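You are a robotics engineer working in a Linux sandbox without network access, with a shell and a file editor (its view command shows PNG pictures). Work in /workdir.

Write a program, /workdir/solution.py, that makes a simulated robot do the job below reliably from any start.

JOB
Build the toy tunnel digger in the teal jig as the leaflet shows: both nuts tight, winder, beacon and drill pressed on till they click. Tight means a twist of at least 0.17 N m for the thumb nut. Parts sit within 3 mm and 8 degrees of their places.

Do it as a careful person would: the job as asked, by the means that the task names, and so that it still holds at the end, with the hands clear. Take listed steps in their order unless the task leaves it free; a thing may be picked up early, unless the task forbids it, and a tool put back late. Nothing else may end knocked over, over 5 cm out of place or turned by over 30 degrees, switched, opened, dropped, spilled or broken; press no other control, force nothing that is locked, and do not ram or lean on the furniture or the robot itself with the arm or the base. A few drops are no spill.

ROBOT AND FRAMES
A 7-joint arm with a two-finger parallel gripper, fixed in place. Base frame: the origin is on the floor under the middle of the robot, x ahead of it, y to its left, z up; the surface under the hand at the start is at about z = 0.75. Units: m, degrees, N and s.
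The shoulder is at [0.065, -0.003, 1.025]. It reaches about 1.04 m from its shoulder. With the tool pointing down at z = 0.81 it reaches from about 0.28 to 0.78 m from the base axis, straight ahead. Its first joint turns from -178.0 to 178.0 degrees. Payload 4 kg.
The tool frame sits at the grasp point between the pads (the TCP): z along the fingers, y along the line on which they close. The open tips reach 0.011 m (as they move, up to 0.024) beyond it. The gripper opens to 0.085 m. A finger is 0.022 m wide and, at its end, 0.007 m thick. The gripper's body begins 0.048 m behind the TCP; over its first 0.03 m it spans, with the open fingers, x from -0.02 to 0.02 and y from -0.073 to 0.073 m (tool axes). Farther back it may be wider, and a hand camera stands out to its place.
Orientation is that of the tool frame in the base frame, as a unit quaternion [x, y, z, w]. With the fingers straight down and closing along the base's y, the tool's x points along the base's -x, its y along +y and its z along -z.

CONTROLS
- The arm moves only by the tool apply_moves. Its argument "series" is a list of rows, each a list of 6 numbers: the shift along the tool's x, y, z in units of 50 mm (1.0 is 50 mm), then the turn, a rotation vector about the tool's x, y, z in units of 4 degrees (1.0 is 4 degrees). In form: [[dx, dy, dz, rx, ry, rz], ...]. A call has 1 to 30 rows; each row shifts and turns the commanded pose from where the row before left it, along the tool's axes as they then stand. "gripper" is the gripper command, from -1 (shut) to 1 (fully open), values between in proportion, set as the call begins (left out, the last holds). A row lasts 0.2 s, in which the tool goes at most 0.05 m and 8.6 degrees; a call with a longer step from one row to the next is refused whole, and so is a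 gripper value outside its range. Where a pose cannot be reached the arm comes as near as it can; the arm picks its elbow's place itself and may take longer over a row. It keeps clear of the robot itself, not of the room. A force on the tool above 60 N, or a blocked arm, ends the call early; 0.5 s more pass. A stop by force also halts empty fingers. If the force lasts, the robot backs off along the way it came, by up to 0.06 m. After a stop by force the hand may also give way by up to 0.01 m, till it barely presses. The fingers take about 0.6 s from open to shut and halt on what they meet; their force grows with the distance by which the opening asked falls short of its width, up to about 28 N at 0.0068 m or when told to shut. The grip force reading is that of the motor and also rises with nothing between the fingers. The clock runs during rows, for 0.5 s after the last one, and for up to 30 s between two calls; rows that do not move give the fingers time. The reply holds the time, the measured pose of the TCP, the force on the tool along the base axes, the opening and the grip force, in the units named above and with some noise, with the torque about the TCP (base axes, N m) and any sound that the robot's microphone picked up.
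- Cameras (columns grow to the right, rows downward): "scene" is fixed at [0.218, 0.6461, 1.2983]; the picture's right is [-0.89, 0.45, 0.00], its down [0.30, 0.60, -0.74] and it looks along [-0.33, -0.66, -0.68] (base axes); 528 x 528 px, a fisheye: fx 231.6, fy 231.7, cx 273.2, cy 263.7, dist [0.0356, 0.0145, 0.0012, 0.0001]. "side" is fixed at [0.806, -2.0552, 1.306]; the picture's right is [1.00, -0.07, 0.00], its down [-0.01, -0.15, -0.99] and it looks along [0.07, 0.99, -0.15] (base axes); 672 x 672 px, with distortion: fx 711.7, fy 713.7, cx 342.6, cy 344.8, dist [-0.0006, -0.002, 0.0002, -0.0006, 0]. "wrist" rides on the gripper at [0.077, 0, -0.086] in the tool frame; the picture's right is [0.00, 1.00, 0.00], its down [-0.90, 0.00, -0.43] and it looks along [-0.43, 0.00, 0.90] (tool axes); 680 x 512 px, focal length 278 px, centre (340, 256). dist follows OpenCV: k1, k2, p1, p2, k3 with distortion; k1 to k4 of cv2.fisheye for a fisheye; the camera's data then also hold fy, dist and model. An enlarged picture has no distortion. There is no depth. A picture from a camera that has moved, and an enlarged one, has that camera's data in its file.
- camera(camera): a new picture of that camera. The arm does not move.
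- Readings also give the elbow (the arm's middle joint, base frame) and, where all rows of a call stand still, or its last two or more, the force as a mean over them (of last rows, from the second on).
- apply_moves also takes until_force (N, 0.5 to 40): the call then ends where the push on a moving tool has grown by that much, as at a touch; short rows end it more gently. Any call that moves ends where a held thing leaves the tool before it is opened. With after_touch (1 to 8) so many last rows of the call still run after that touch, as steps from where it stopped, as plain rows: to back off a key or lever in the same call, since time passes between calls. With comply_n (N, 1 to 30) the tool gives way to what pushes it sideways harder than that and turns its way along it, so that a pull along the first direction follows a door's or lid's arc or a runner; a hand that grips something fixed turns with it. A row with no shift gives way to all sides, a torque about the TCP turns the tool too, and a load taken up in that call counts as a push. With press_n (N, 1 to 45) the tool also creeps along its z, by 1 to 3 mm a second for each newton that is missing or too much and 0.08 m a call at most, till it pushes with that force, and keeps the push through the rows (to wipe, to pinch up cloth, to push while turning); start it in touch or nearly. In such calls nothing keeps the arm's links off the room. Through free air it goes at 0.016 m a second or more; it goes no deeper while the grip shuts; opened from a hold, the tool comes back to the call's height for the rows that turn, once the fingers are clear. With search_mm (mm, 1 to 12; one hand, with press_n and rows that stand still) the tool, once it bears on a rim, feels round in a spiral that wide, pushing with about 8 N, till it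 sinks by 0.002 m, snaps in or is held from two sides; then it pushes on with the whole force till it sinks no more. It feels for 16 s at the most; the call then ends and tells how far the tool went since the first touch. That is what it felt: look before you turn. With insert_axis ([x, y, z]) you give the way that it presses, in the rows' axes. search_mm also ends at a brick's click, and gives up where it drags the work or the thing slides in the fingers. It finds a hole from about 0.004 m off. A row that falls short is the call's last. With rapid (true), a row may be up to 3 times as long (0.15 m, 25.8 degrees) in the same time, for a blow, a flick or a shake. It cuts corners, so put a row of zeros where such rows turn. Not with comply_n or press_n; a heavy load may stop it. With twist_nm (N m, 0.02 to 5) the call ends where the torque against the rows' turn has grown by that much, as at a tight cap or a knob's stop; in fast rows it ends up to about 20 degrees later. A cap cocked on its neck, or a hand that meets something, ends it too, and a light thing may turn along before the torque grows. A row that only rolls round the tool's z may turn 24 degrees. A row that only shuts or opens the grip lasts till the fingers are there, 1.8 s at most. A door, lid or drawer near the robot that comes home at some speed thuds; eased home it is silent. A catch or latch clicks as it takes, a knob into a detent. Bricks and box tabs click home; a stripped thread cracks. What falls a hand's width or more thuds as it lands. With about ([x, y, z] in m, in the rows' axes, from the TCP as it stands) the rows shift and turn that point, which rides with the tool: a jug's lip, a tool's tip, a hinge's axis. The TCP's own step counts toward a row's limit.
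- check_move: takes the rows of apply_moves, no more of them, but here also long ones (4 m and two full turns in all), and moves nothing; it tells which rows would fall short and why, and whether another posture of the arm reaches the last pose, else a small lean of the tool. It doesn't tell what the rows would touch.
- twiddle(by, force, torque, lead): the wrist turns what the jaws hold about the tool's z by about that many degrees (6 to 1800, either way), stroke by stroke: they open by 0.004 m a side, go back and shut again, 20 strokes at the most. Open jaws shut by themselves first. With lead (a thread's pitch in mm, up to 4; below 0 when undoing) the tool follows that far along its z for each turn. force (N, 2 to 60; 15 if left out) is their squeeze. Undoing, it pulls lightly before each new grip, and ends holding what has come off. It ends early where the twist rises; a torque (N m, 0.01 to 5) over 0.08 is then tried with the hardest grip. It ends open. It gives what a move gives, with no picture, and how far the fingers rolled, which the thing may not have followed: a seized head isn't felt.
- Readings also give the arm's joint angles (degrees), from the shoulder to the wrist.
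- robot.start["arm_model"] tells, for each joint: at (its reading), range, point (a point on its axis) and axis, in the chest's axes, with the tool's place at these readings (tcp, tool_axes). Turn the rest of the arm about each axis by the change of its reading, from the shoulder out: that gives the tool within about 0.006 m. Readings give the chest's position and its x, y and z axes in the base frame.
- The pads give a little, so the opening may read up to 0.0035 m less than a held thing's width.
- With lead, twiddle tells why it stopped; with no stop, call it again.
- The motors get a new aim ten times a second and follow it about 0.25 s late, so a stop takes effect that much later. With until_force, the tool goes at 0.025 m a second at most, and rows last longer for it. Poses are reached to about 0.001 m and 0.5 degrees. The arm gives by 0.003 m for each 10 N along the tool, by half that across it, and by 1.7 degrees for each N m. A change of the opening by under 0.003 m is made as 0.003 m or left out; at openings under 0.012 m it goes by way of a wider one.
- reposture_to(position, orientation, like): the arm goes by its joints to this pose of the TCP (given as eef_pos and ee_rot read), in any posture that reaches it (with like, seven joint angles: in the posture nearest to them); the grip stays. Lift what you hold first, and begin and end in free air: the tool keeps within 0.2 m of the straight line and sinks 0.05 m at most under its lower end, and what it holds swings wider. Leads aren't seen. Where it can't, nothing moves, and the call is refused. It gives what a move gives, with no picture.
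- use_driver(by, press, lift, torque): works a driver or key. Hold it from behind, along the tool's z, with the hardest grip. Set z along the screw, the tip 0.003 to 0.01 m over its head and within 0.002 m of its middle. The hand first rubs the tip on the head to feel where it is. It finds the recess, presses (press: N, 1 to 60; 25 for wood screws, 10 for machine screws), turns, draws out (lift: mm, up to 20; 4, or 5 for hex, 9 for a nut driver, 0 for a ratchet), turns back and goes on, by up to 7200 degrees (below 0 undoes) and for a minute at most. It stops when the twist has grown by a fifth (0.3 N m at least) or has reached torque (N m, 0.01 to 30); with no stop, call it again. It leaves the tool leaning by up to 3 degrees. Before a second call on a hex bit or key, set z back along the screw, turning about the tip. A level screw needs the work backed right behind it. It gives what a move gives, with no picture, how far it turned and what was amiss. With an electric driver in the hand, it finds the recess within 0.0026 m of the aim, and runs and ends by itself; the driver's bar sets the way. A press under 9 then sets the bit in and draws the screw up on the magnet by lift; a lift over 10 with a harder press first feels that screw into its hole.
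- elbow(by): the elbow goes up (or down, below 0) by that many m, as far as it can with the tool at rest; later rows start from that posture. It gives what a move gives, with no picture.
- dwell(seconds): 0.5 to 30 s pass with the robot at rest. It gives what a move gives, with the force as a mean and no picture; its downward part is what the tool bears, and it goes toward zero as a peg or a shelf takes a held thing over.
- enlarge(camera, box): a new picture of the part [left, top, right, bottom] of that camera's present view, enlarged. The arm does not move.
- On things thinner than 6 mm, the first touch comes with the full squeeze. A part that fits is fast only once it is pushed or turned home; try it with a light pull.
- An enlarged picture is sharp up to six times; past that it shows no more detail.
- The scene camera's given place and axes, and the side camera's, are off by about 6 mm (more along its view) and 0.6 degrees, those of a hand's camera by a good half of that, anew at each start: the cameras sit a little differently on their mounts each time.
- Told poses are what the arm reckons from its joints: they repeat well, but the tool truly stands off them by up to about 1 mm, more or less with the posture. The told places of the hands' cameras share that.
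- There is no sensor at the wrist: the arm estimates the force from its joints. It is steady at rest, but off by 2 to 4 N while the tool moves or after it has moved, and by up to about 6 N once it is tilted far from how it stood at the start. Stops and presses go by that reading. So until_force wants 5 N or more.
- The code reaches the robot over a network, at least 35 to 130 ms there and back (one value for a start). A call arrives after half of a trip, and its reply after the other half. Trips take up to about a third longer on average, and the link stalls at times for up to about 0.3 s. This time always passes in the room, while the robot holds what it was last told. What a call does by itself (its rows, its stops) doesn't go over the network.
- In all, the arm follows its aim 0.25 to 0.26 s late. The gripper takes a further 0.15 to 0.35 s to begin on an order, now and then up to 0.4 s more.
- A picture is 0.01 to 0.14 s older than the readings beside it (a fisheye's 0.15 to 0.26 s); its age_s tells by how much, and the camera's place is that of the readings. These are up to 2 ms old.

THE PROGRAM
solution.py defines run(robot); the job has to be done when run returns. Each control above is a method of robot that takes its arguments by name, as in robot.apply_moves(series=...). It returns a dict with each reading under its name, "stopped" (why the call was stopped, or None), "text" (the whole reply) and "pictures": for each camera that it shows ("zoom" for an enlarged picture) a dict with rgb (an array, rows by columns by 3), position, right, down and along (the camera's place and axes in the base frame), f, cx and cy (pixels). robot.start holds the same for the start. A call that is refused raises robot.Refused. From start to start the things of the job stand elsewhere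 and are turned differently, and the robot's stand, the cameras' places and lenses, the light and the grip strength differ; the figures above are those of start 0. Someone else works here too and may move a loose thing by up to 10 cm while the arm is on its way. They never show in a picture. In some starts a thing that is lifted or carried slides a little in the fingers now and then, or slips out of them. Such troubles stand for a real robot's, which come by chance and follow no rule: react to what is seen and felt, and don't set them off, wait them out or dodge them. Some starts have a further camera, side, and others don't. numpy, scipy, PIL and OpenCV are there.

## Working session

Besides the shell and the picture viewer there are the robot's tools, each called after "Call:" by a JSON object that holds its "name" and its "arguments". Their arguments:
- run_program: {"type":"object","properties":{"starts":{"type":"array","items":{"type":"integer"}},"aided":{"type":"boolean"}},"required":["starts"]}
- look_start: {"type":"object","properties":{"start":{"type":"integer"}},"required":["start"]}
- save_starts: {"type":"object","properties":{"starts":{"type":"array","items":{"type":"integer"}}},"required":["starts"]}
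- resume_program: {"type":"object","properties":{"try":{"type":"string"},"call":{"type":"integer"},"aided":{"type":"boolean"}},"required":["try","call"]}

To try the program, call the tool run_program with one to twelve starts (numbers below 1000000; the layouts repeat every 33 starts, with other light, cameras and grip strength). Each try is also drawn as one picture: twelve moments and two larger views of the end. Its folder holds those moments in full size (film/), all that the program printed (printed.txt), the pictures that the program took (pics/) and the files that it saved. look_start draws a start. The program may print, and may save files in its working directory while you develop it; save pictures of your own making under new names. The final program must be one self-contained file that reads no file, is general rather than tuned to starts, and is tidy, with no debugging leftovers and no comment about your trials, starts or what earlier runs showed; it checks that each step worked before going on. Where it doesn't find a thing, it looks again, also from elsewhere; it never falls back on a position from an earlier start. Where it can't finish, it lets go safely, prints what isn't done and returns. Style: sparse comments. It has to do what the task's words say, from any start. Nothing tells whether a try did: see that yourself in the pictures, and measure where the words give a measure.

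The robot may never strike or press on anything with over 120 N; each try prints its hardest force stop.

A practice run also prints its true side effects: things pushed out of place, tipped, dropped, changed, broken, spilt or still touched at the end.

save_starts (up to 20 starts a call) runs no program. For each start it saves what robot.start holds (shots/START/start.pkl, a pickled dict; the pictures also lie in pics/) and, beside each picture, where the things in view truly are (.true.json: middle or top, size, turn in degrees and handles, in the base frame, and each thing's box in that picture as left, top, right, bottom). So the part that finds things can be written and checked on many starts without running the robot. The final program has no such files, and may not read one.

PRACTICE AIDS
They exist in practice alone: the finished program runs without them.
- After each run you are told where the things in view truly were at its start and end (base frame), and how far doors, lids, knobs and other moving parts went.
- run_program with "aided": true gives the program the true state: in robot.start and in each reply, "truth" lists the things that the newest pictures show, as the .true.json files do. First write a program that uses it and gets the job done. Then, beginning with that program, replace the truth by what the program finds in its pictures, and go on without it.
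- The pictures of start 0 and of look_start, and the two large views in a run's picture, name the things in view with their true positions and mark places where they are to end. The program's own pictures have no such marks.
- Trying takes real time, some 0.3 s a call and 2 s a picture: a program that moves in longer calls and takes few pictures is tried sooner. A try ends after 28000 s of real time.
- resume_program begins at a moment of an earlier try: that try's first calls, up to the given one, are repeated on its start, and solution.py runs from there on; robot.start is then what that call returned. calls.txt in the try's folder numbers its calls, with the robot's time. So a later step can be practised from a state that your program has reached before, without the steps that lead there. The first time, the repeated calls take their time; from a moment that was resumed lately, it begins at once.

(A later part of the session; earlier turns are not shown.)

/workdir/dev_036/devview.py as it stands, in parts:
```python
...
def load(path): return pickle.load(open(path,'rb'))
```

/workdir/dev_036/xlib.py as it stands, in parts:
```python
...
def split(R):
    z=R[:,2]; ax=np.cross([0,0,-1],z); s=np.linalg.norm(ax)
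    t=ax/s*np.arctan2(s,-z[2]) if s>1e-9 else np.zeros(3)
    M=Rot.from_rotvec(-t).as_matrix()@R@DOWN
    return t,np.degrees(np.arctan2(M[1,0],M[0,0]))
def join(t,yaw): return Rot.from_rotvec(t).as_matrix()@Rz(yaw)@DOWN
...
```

```bash
cd /workdir && ls runs/042_start84/pics | head -8; ls runs/042_start84/pics | wc -l; python - <<'E'
import json,glob
for d in sorted(glob.glob('runs/042_start*')):
    fs=sorted(glob.glob(d+'/pics/*.json'))
    out=[]
    for f in fs:
        j=json.load(open(f))
        if 'position' not in j: continue
        z=j['position'][2]
        n=f.split('/')[-1][:-5]
        if z>1.07 and 'zoom' in n: out.append(f"{n[:3]}:{z:.2f}")
    print(d[-2:],len(fs),' '.join(out))
E
```

```text
000_scene.json
000_scene.png
000_side.json
000_side.png
000_wrist.json
000_wrist.png
004_wrist.json
004_wrist.png
232
82 82 007:1.23 008:1.23 009:1.23 011:1.24 012:1.24 013:1.24 016:1.24 017:1.24 018:1.24 460:1.10
83 87 006:1.25 007:1.25 008:1.25 011:1.25 012:1.25 013:1.25 015:1.24 016:1.24 017:1.24 034:1.11 115:1.11 117:1.10
84 116 006:1.24 007:1.24 008:1.24 011:1.24 012:1.24 013:1.24 015:1.23 016:1.23 017:1.23 580:1.11 596:1.11 629:1.25 630:1.25 631:1.25 633:1.25 634:1.25 635:1.25 637:1.23 638:1.23 639:1.23
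85 78 007:1.25 008:1.25 009:1.25 011:1.25 012:1.25 013:1.25 016:1.24 017:1.24 018:1.24
86 92 007:1.25 008:1.25 009:1.25 011:1.25 012:1.25 013:1.25 016:1.25 017:1.25 018:1.25 036:1.11 240:1.11 242:1.08
87 89 007:1.24 008:1.24 009:1.24 011:1.25 012:1.25 013:1.25 016:1.24 017:1.24 018:1.24 532:1.10
88 85 006:1.25 007:1.25 008:1.25 011:1.25 012:1.25 013:1.25 015:1.24 016:1.24 017:1.24 034:1.11
89 84 006:1.25 007:1.25 008:1.25 011:1.25 012:1.25 013:1.25 016:1.25 017:1.25 018:1.25 037:1.11 517:1.11
90 79 006:1.25 007:1.25 008:1.25 011:1.25 012:1.25 013:1.25 015:1.25 016:1.25 017:1.25 036:1.11
91 82 006:1.26 007:1.26 008:1.26 011:1.26 012:1.26 013:1.26 015:1.25 016:1.25 017:1.25 035:1.11
92 80 007:1.25 008:1.25 009:1.25 011:1.25 012:1.25 013:1.25 016:1.25 017:1.25 018:1.25 190:1.11 193:1.08
93 94 006:1.25 007:1.25 008:1.25 011:1.25 012:1.25 013:1.25 016:1.25 017:1.25 018:1.25 077:1.11
```

```bash
cd /workdir && python - <<'E'
import json,glob,cv2,numpy as np
eps=[(82,460),(83,34),(83,115),(84,580),(86,36),(86,240),(87,532),(88,34),(89,37),(89,517),(90,36),(91,35),(92,190),(93,77)]
rows=[]
for s,c in eps:
    d=f'runs/042_start{s}'
    fs=sorted(glob.glob(d+'/pics/*zoom*.png'))
    ns=[int(f.split('/')[-1][:3]) for f in fs]
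    i=ns.index(c)
    tiles=[]
    for k in (i-1,i,i+1):
        im=cv2.imread(fs[k]); h,w=im.shape[:2]; sc=250/max(h,w)
        im=cv2.resize(im,None,fx=sc,fy=sc,interpolation=cv2.INTER_AREA)
        t=np.zeros((250,250,3),np.uint8); t[:im.shape[0],:im.shape[1]]=im[:250,:250]
        cv2.putText(t,f'{s}:{ns[k]}',(4,18),0,0.6,(0,0,255),2)
        tiles.append(t)
    rows.append(np.hstack(tiles))
    calls=[l.split() for l in open(d+'/calls.txt')]
    print(s,c,'calls between last picture and search:',c-ns[i-1]-1,[x[3][:5] for x in calls[ns[i-1]:c-1]])
m=np.vstack([np.hstack(rows[i:i+2]) for i in range(0,len(rows),2)])
cv2.imwrite('dev/slips042.png',m)
E
```

```text
82 460 calls between last picture and search: 8 ['apply', 'apply', 'apply', 'apply', 'enlar', 'apply', 'apply', 'apply']
83 34 calls between last picture and search: 2 ['apply', 'enlar']
83 115 calls between last picture and search: 12 ['enlar', 'apply', 'apply', 'enlar', 'apply', 'apply', 'enlar', 'apply', 'apply', 'apply', 'apply', 'apply']
84 580 calls between last picture and search: 1 ['enlar']
86 36 calls between last picture and search: 2 ['elbow', 'enlar']
86 240 calls between last picture and search: 2 ['enlar', 'apply']
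87 532 calls between last picture and search: 9 ['apply', 'apply', 'apply', 'apply', 'apply', 'enlar', 'apply', 'apply', 'enlar']
88 34 calls between last picture and search: 2 ['apply', 'enlar']
89 37 calls between last picture and search: 2 ['apply', 'enlar']
89 517 calls between last picture and search: 1 ['enlar']
90 36 calls between last picture and search: 2 ['apply', 'elbow']
91 35 calls between last picture and search: 2 ['apply', 'enlar']
92 190 calls between last picture and search: 1 ['apply']
93 77 calls between last picture and search: 10 ['apply', 'enlar', 'apply', 'apply', 'enlar', 'apply', 'apply', 'apply', 'apply', 'apply']
```

View /workdir/dev/slips042.png

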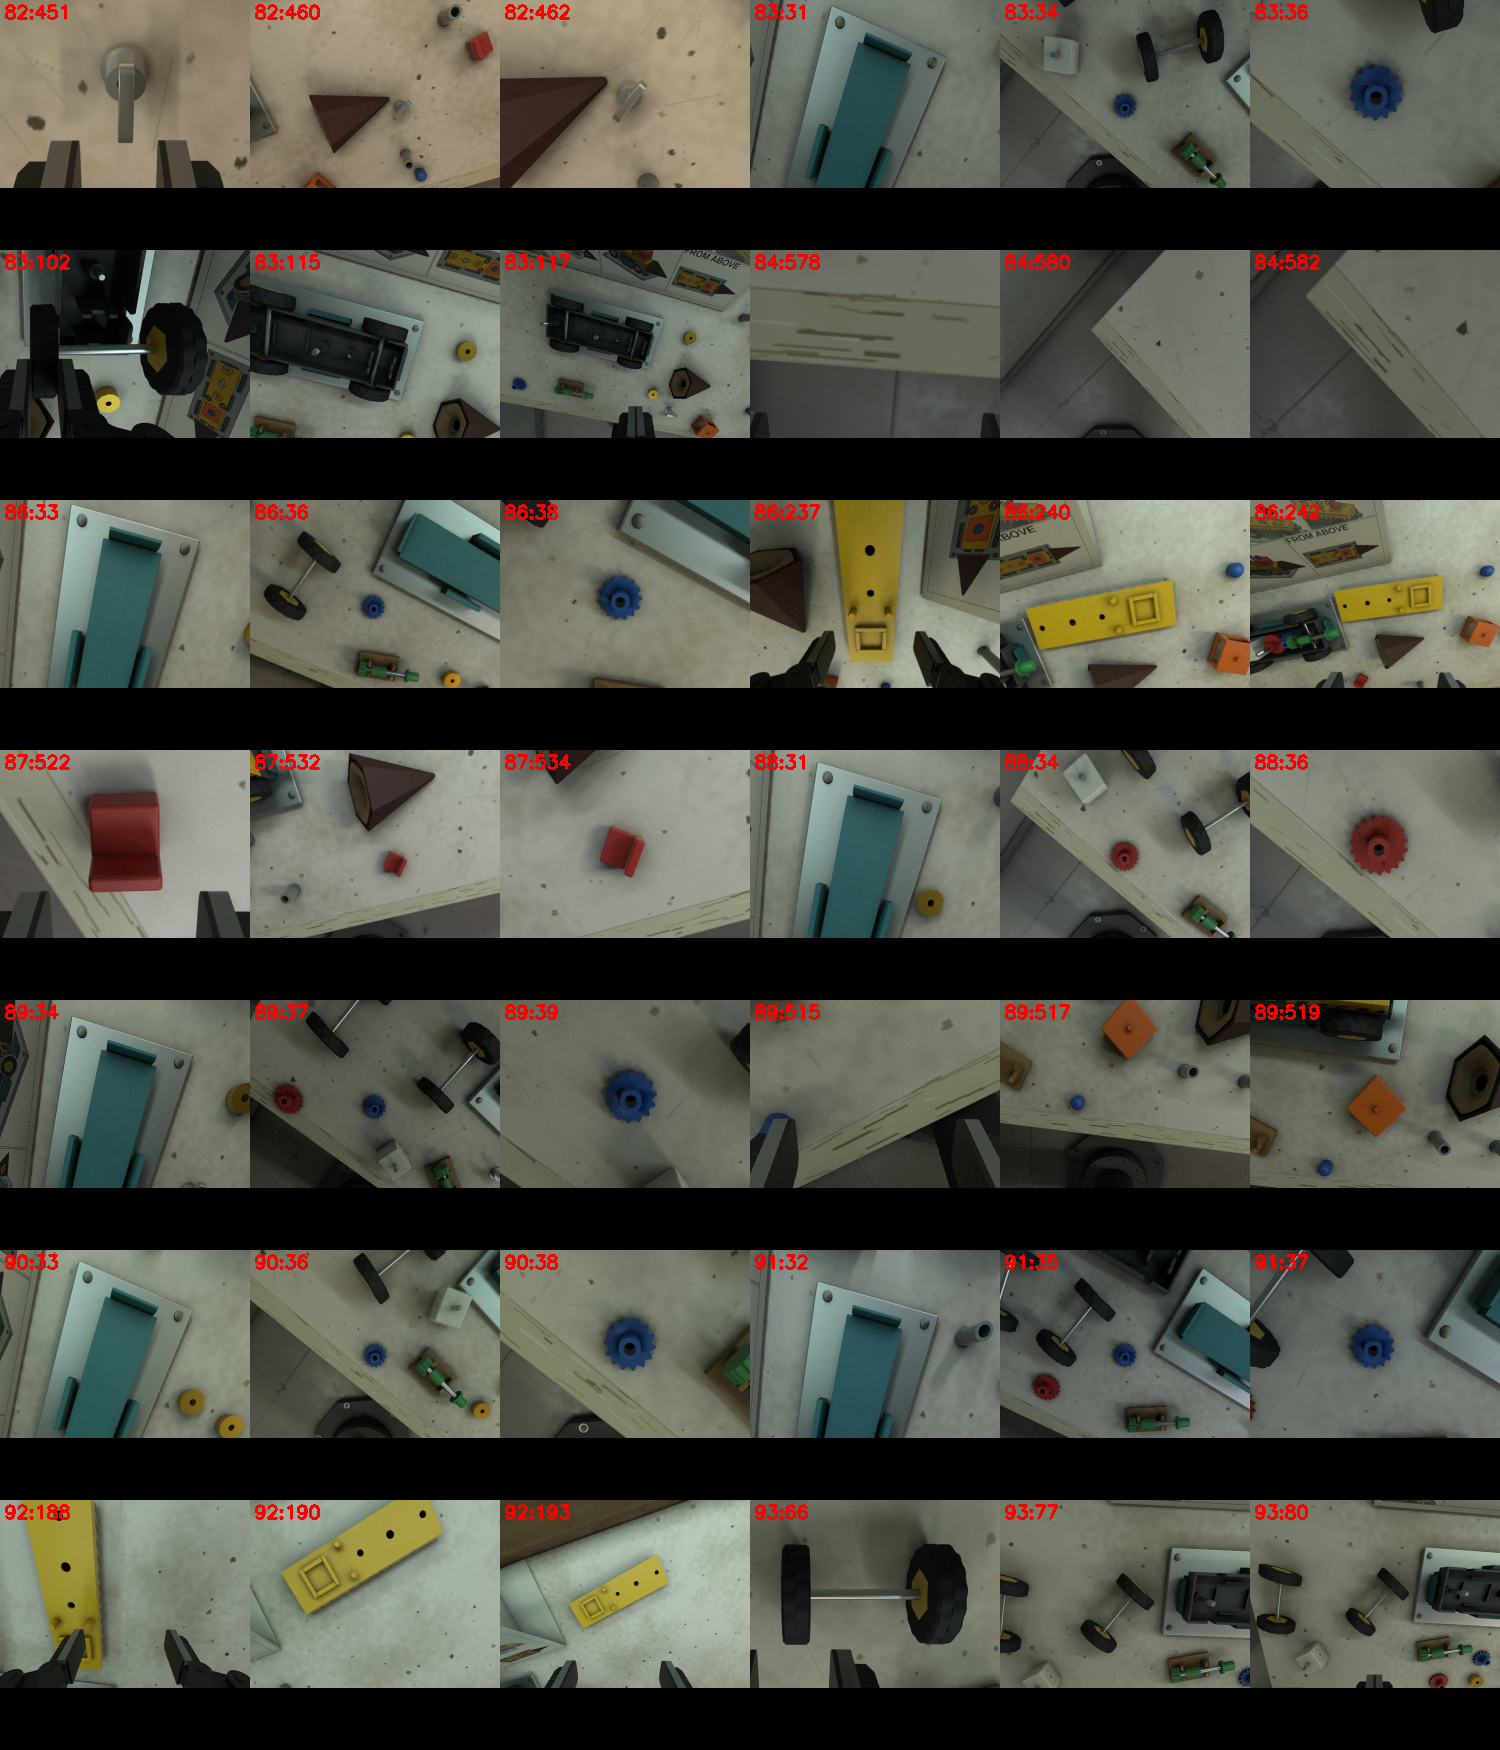

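```bash
cd /workdir && python - <<'E'
import json,glob,cv2,numpy as np
def sheet(s,lo,hi,name,size=190,cols=10):
    d=f'runs/042_start{s}'
    fs=[f for f in sorted(glob.glob(d+'/pics/*zoom*.png')) if lo<=int(f.split('/')[-1][:3])<=hi]
    tiles=[]
    for f in fs:
        im=cv2.imread(f); h,w=im.shape[:2]; sc=size/max(h,w)
        im=cv2.resize(im,None,fx=sc,fy=sc,interpolation=cv2.INTER_AREA)
        t=np.zeros((int(size*.77),size,3),np.uint8); im=im[:t.shape[0],:size]; t[:im.shape[0],:im.shape[1]]=im
        cv2.putText(t,f.split('/')[-1][:3],(4,16),0,0.5,(0,0,255),2)
        tiles.append(t)
    while len(tiles)%cols: tiles.append(np.zeros_like(tiles[0]))
    cv2.imwrite(name,np.vstack([np.hstack(tiles[i:i+cols]) for i in range(0,len(tiles),cols)]))
sheet(84,500,740,'dev/s84.png')
sheet(88,30,640,'dev/s88.png')
E
```

```text
(no output)
```

View /workdir/dev/s84.png

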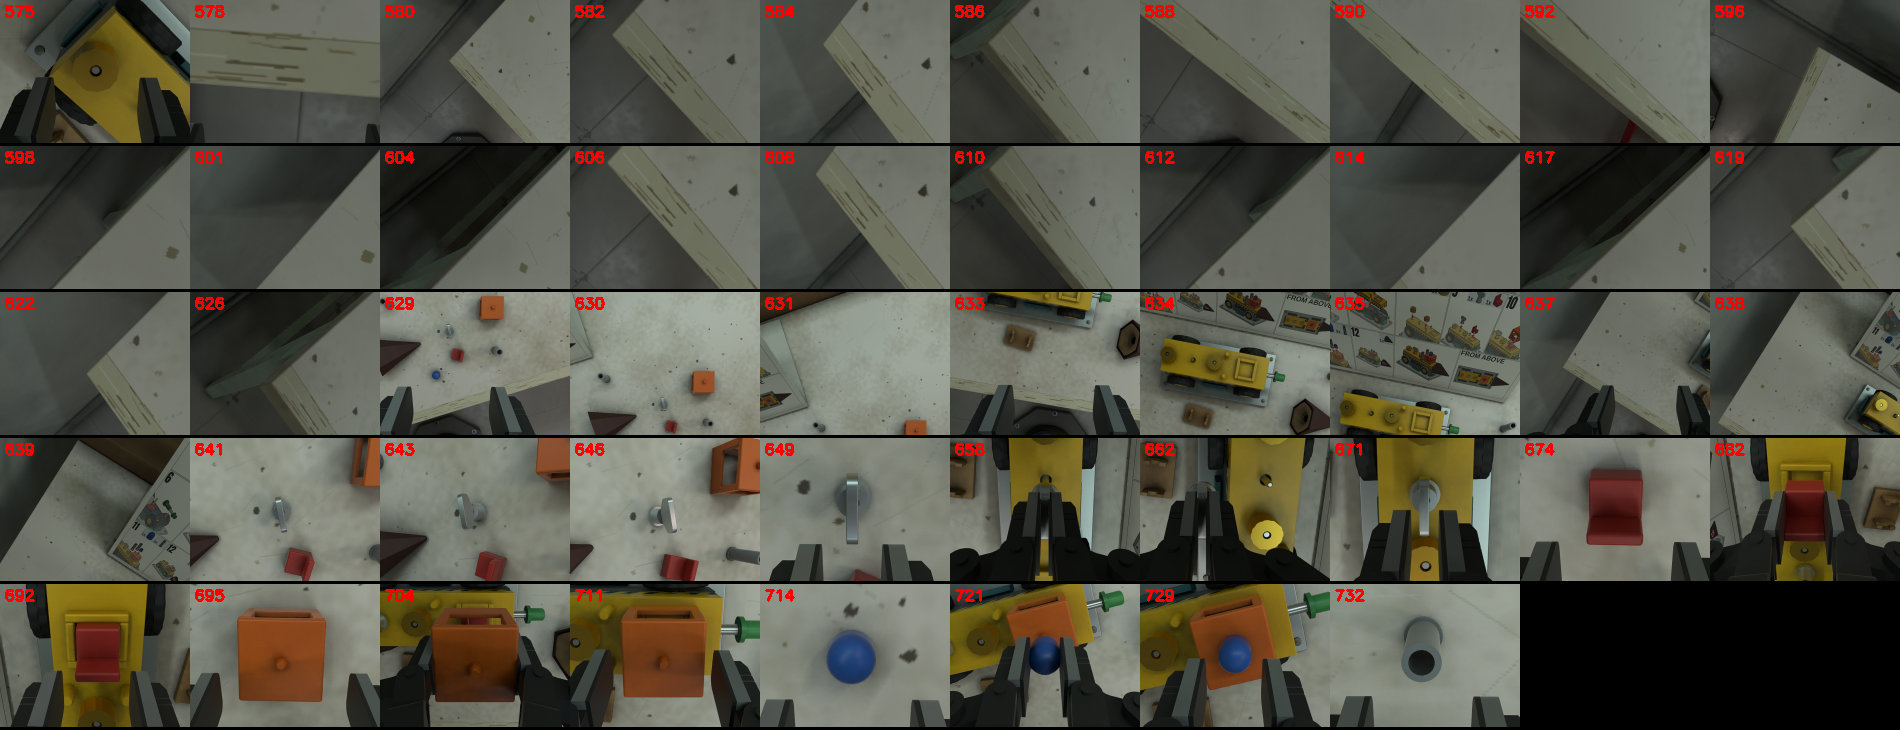

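View /workdir/dev/s88.png

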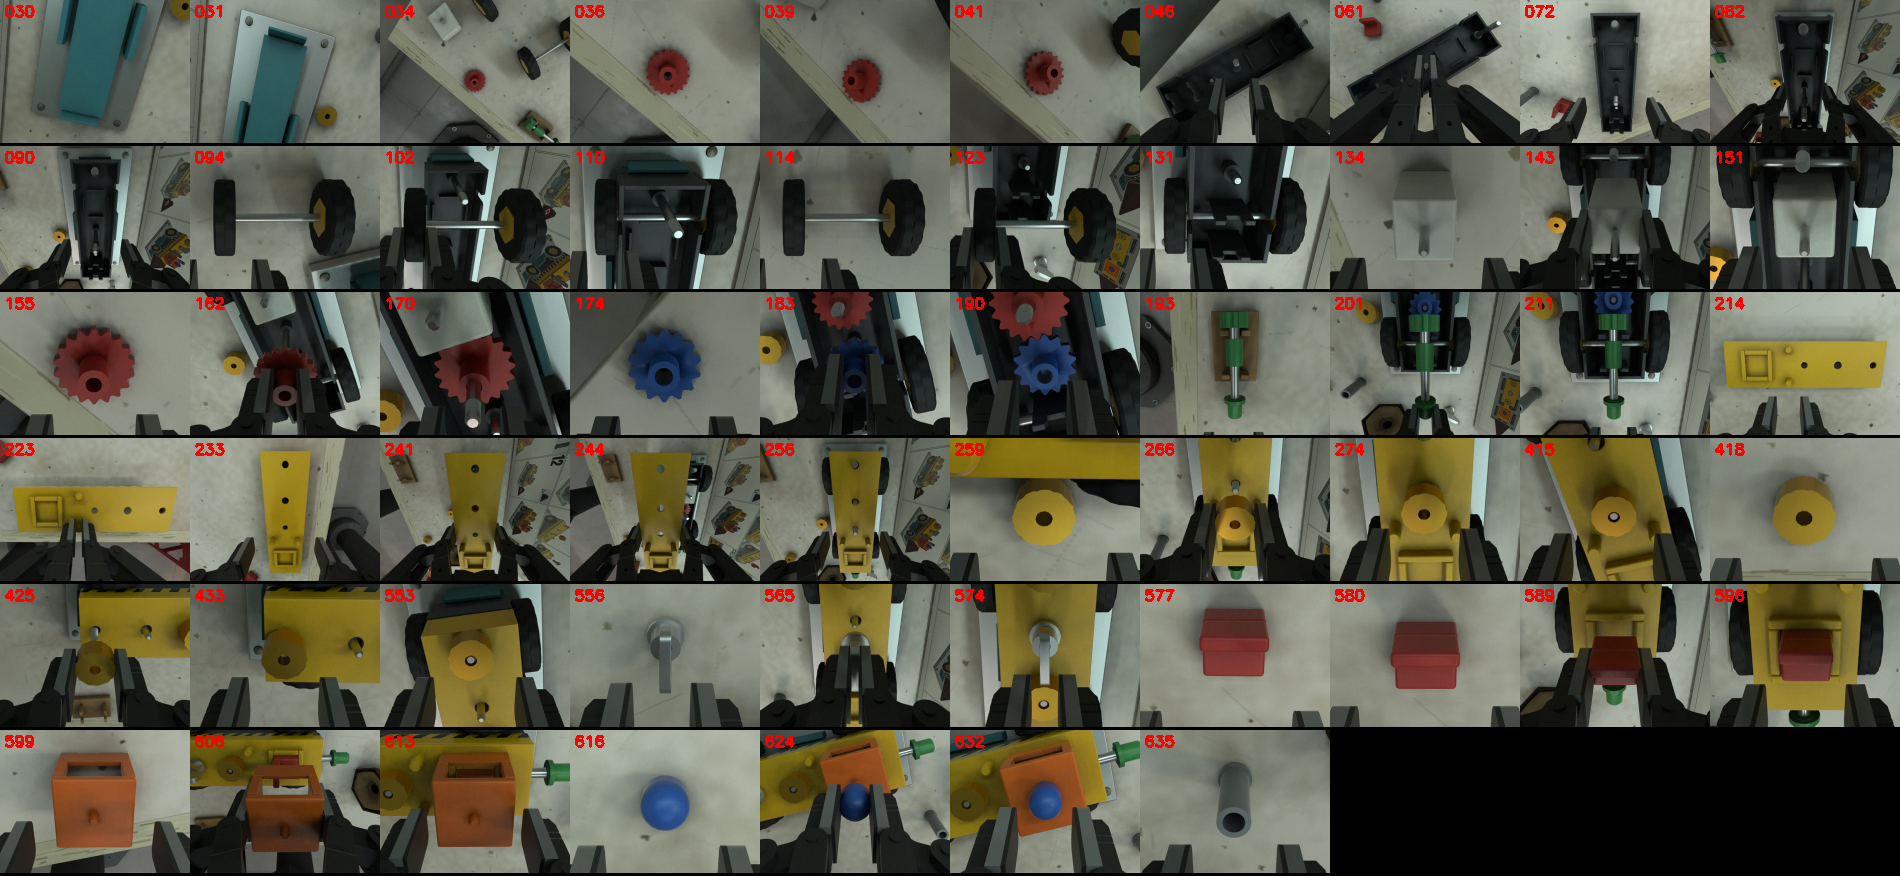

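```bash
cd /workdir && ls runs/042_start84/film; ls runs/042_start84/pics | tail -8; python -c "
from PIL import Image
print(Image.open('runs/042_start84/film.png').size)"
```

```text
00_0s.png
01_71s.png
02_111s.png
03_164s.png
04_235s.png
05_331s.png
06_411s.png
07_572s.png
08_785s.png
09_972s.png
10_1138s.png
11_1293s.png
770_zoom.json
770_zoom.png
778_zoom.json
778_zoom.png
780_zoom.json
780_zoom.png
788_zoom.json
788_zoom.png
(1280, 1000)
```

View /workdir/runs/042_start84/film.png

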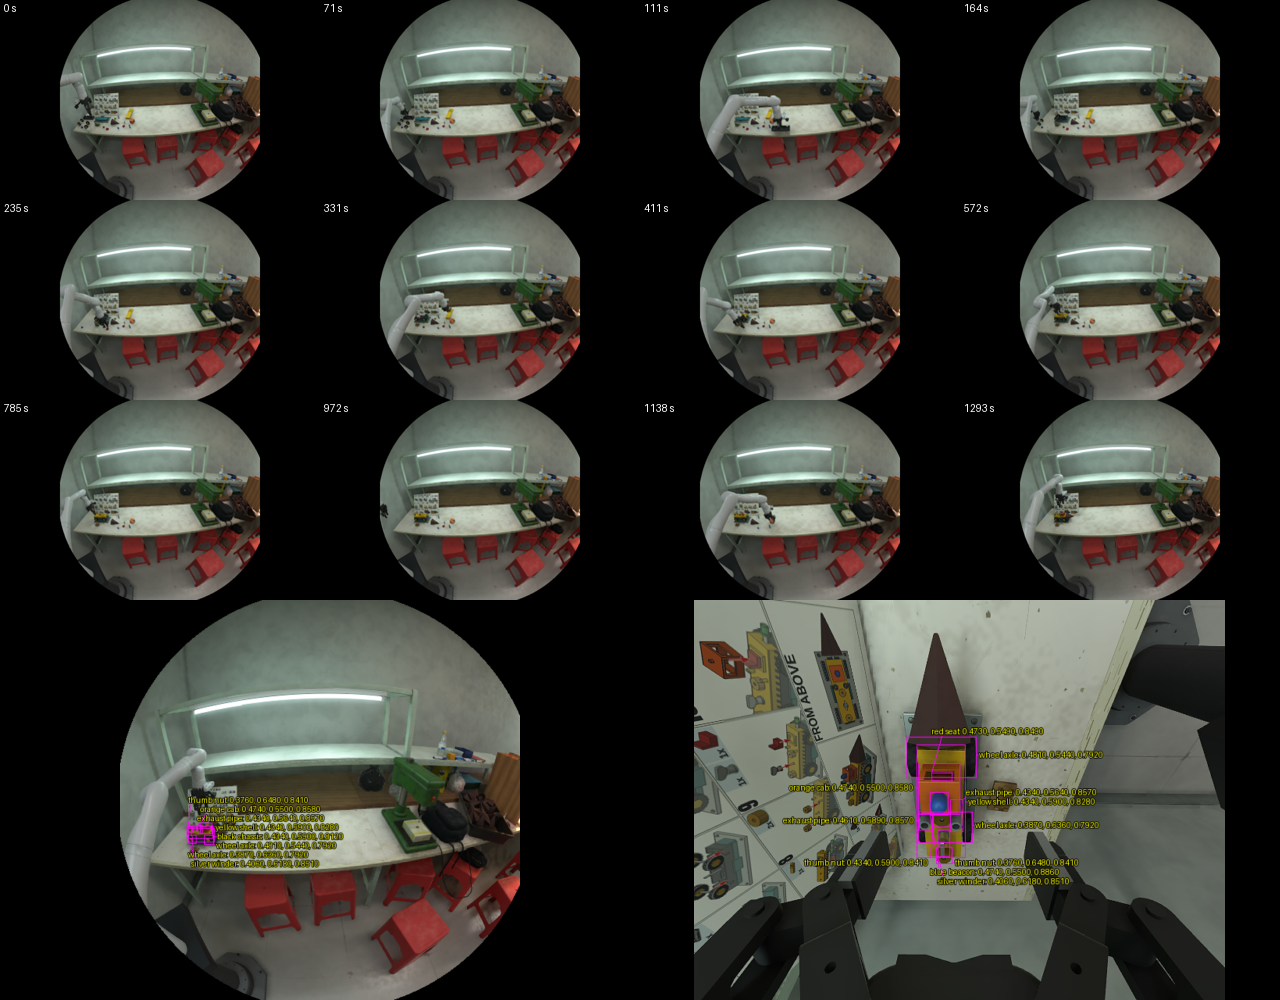

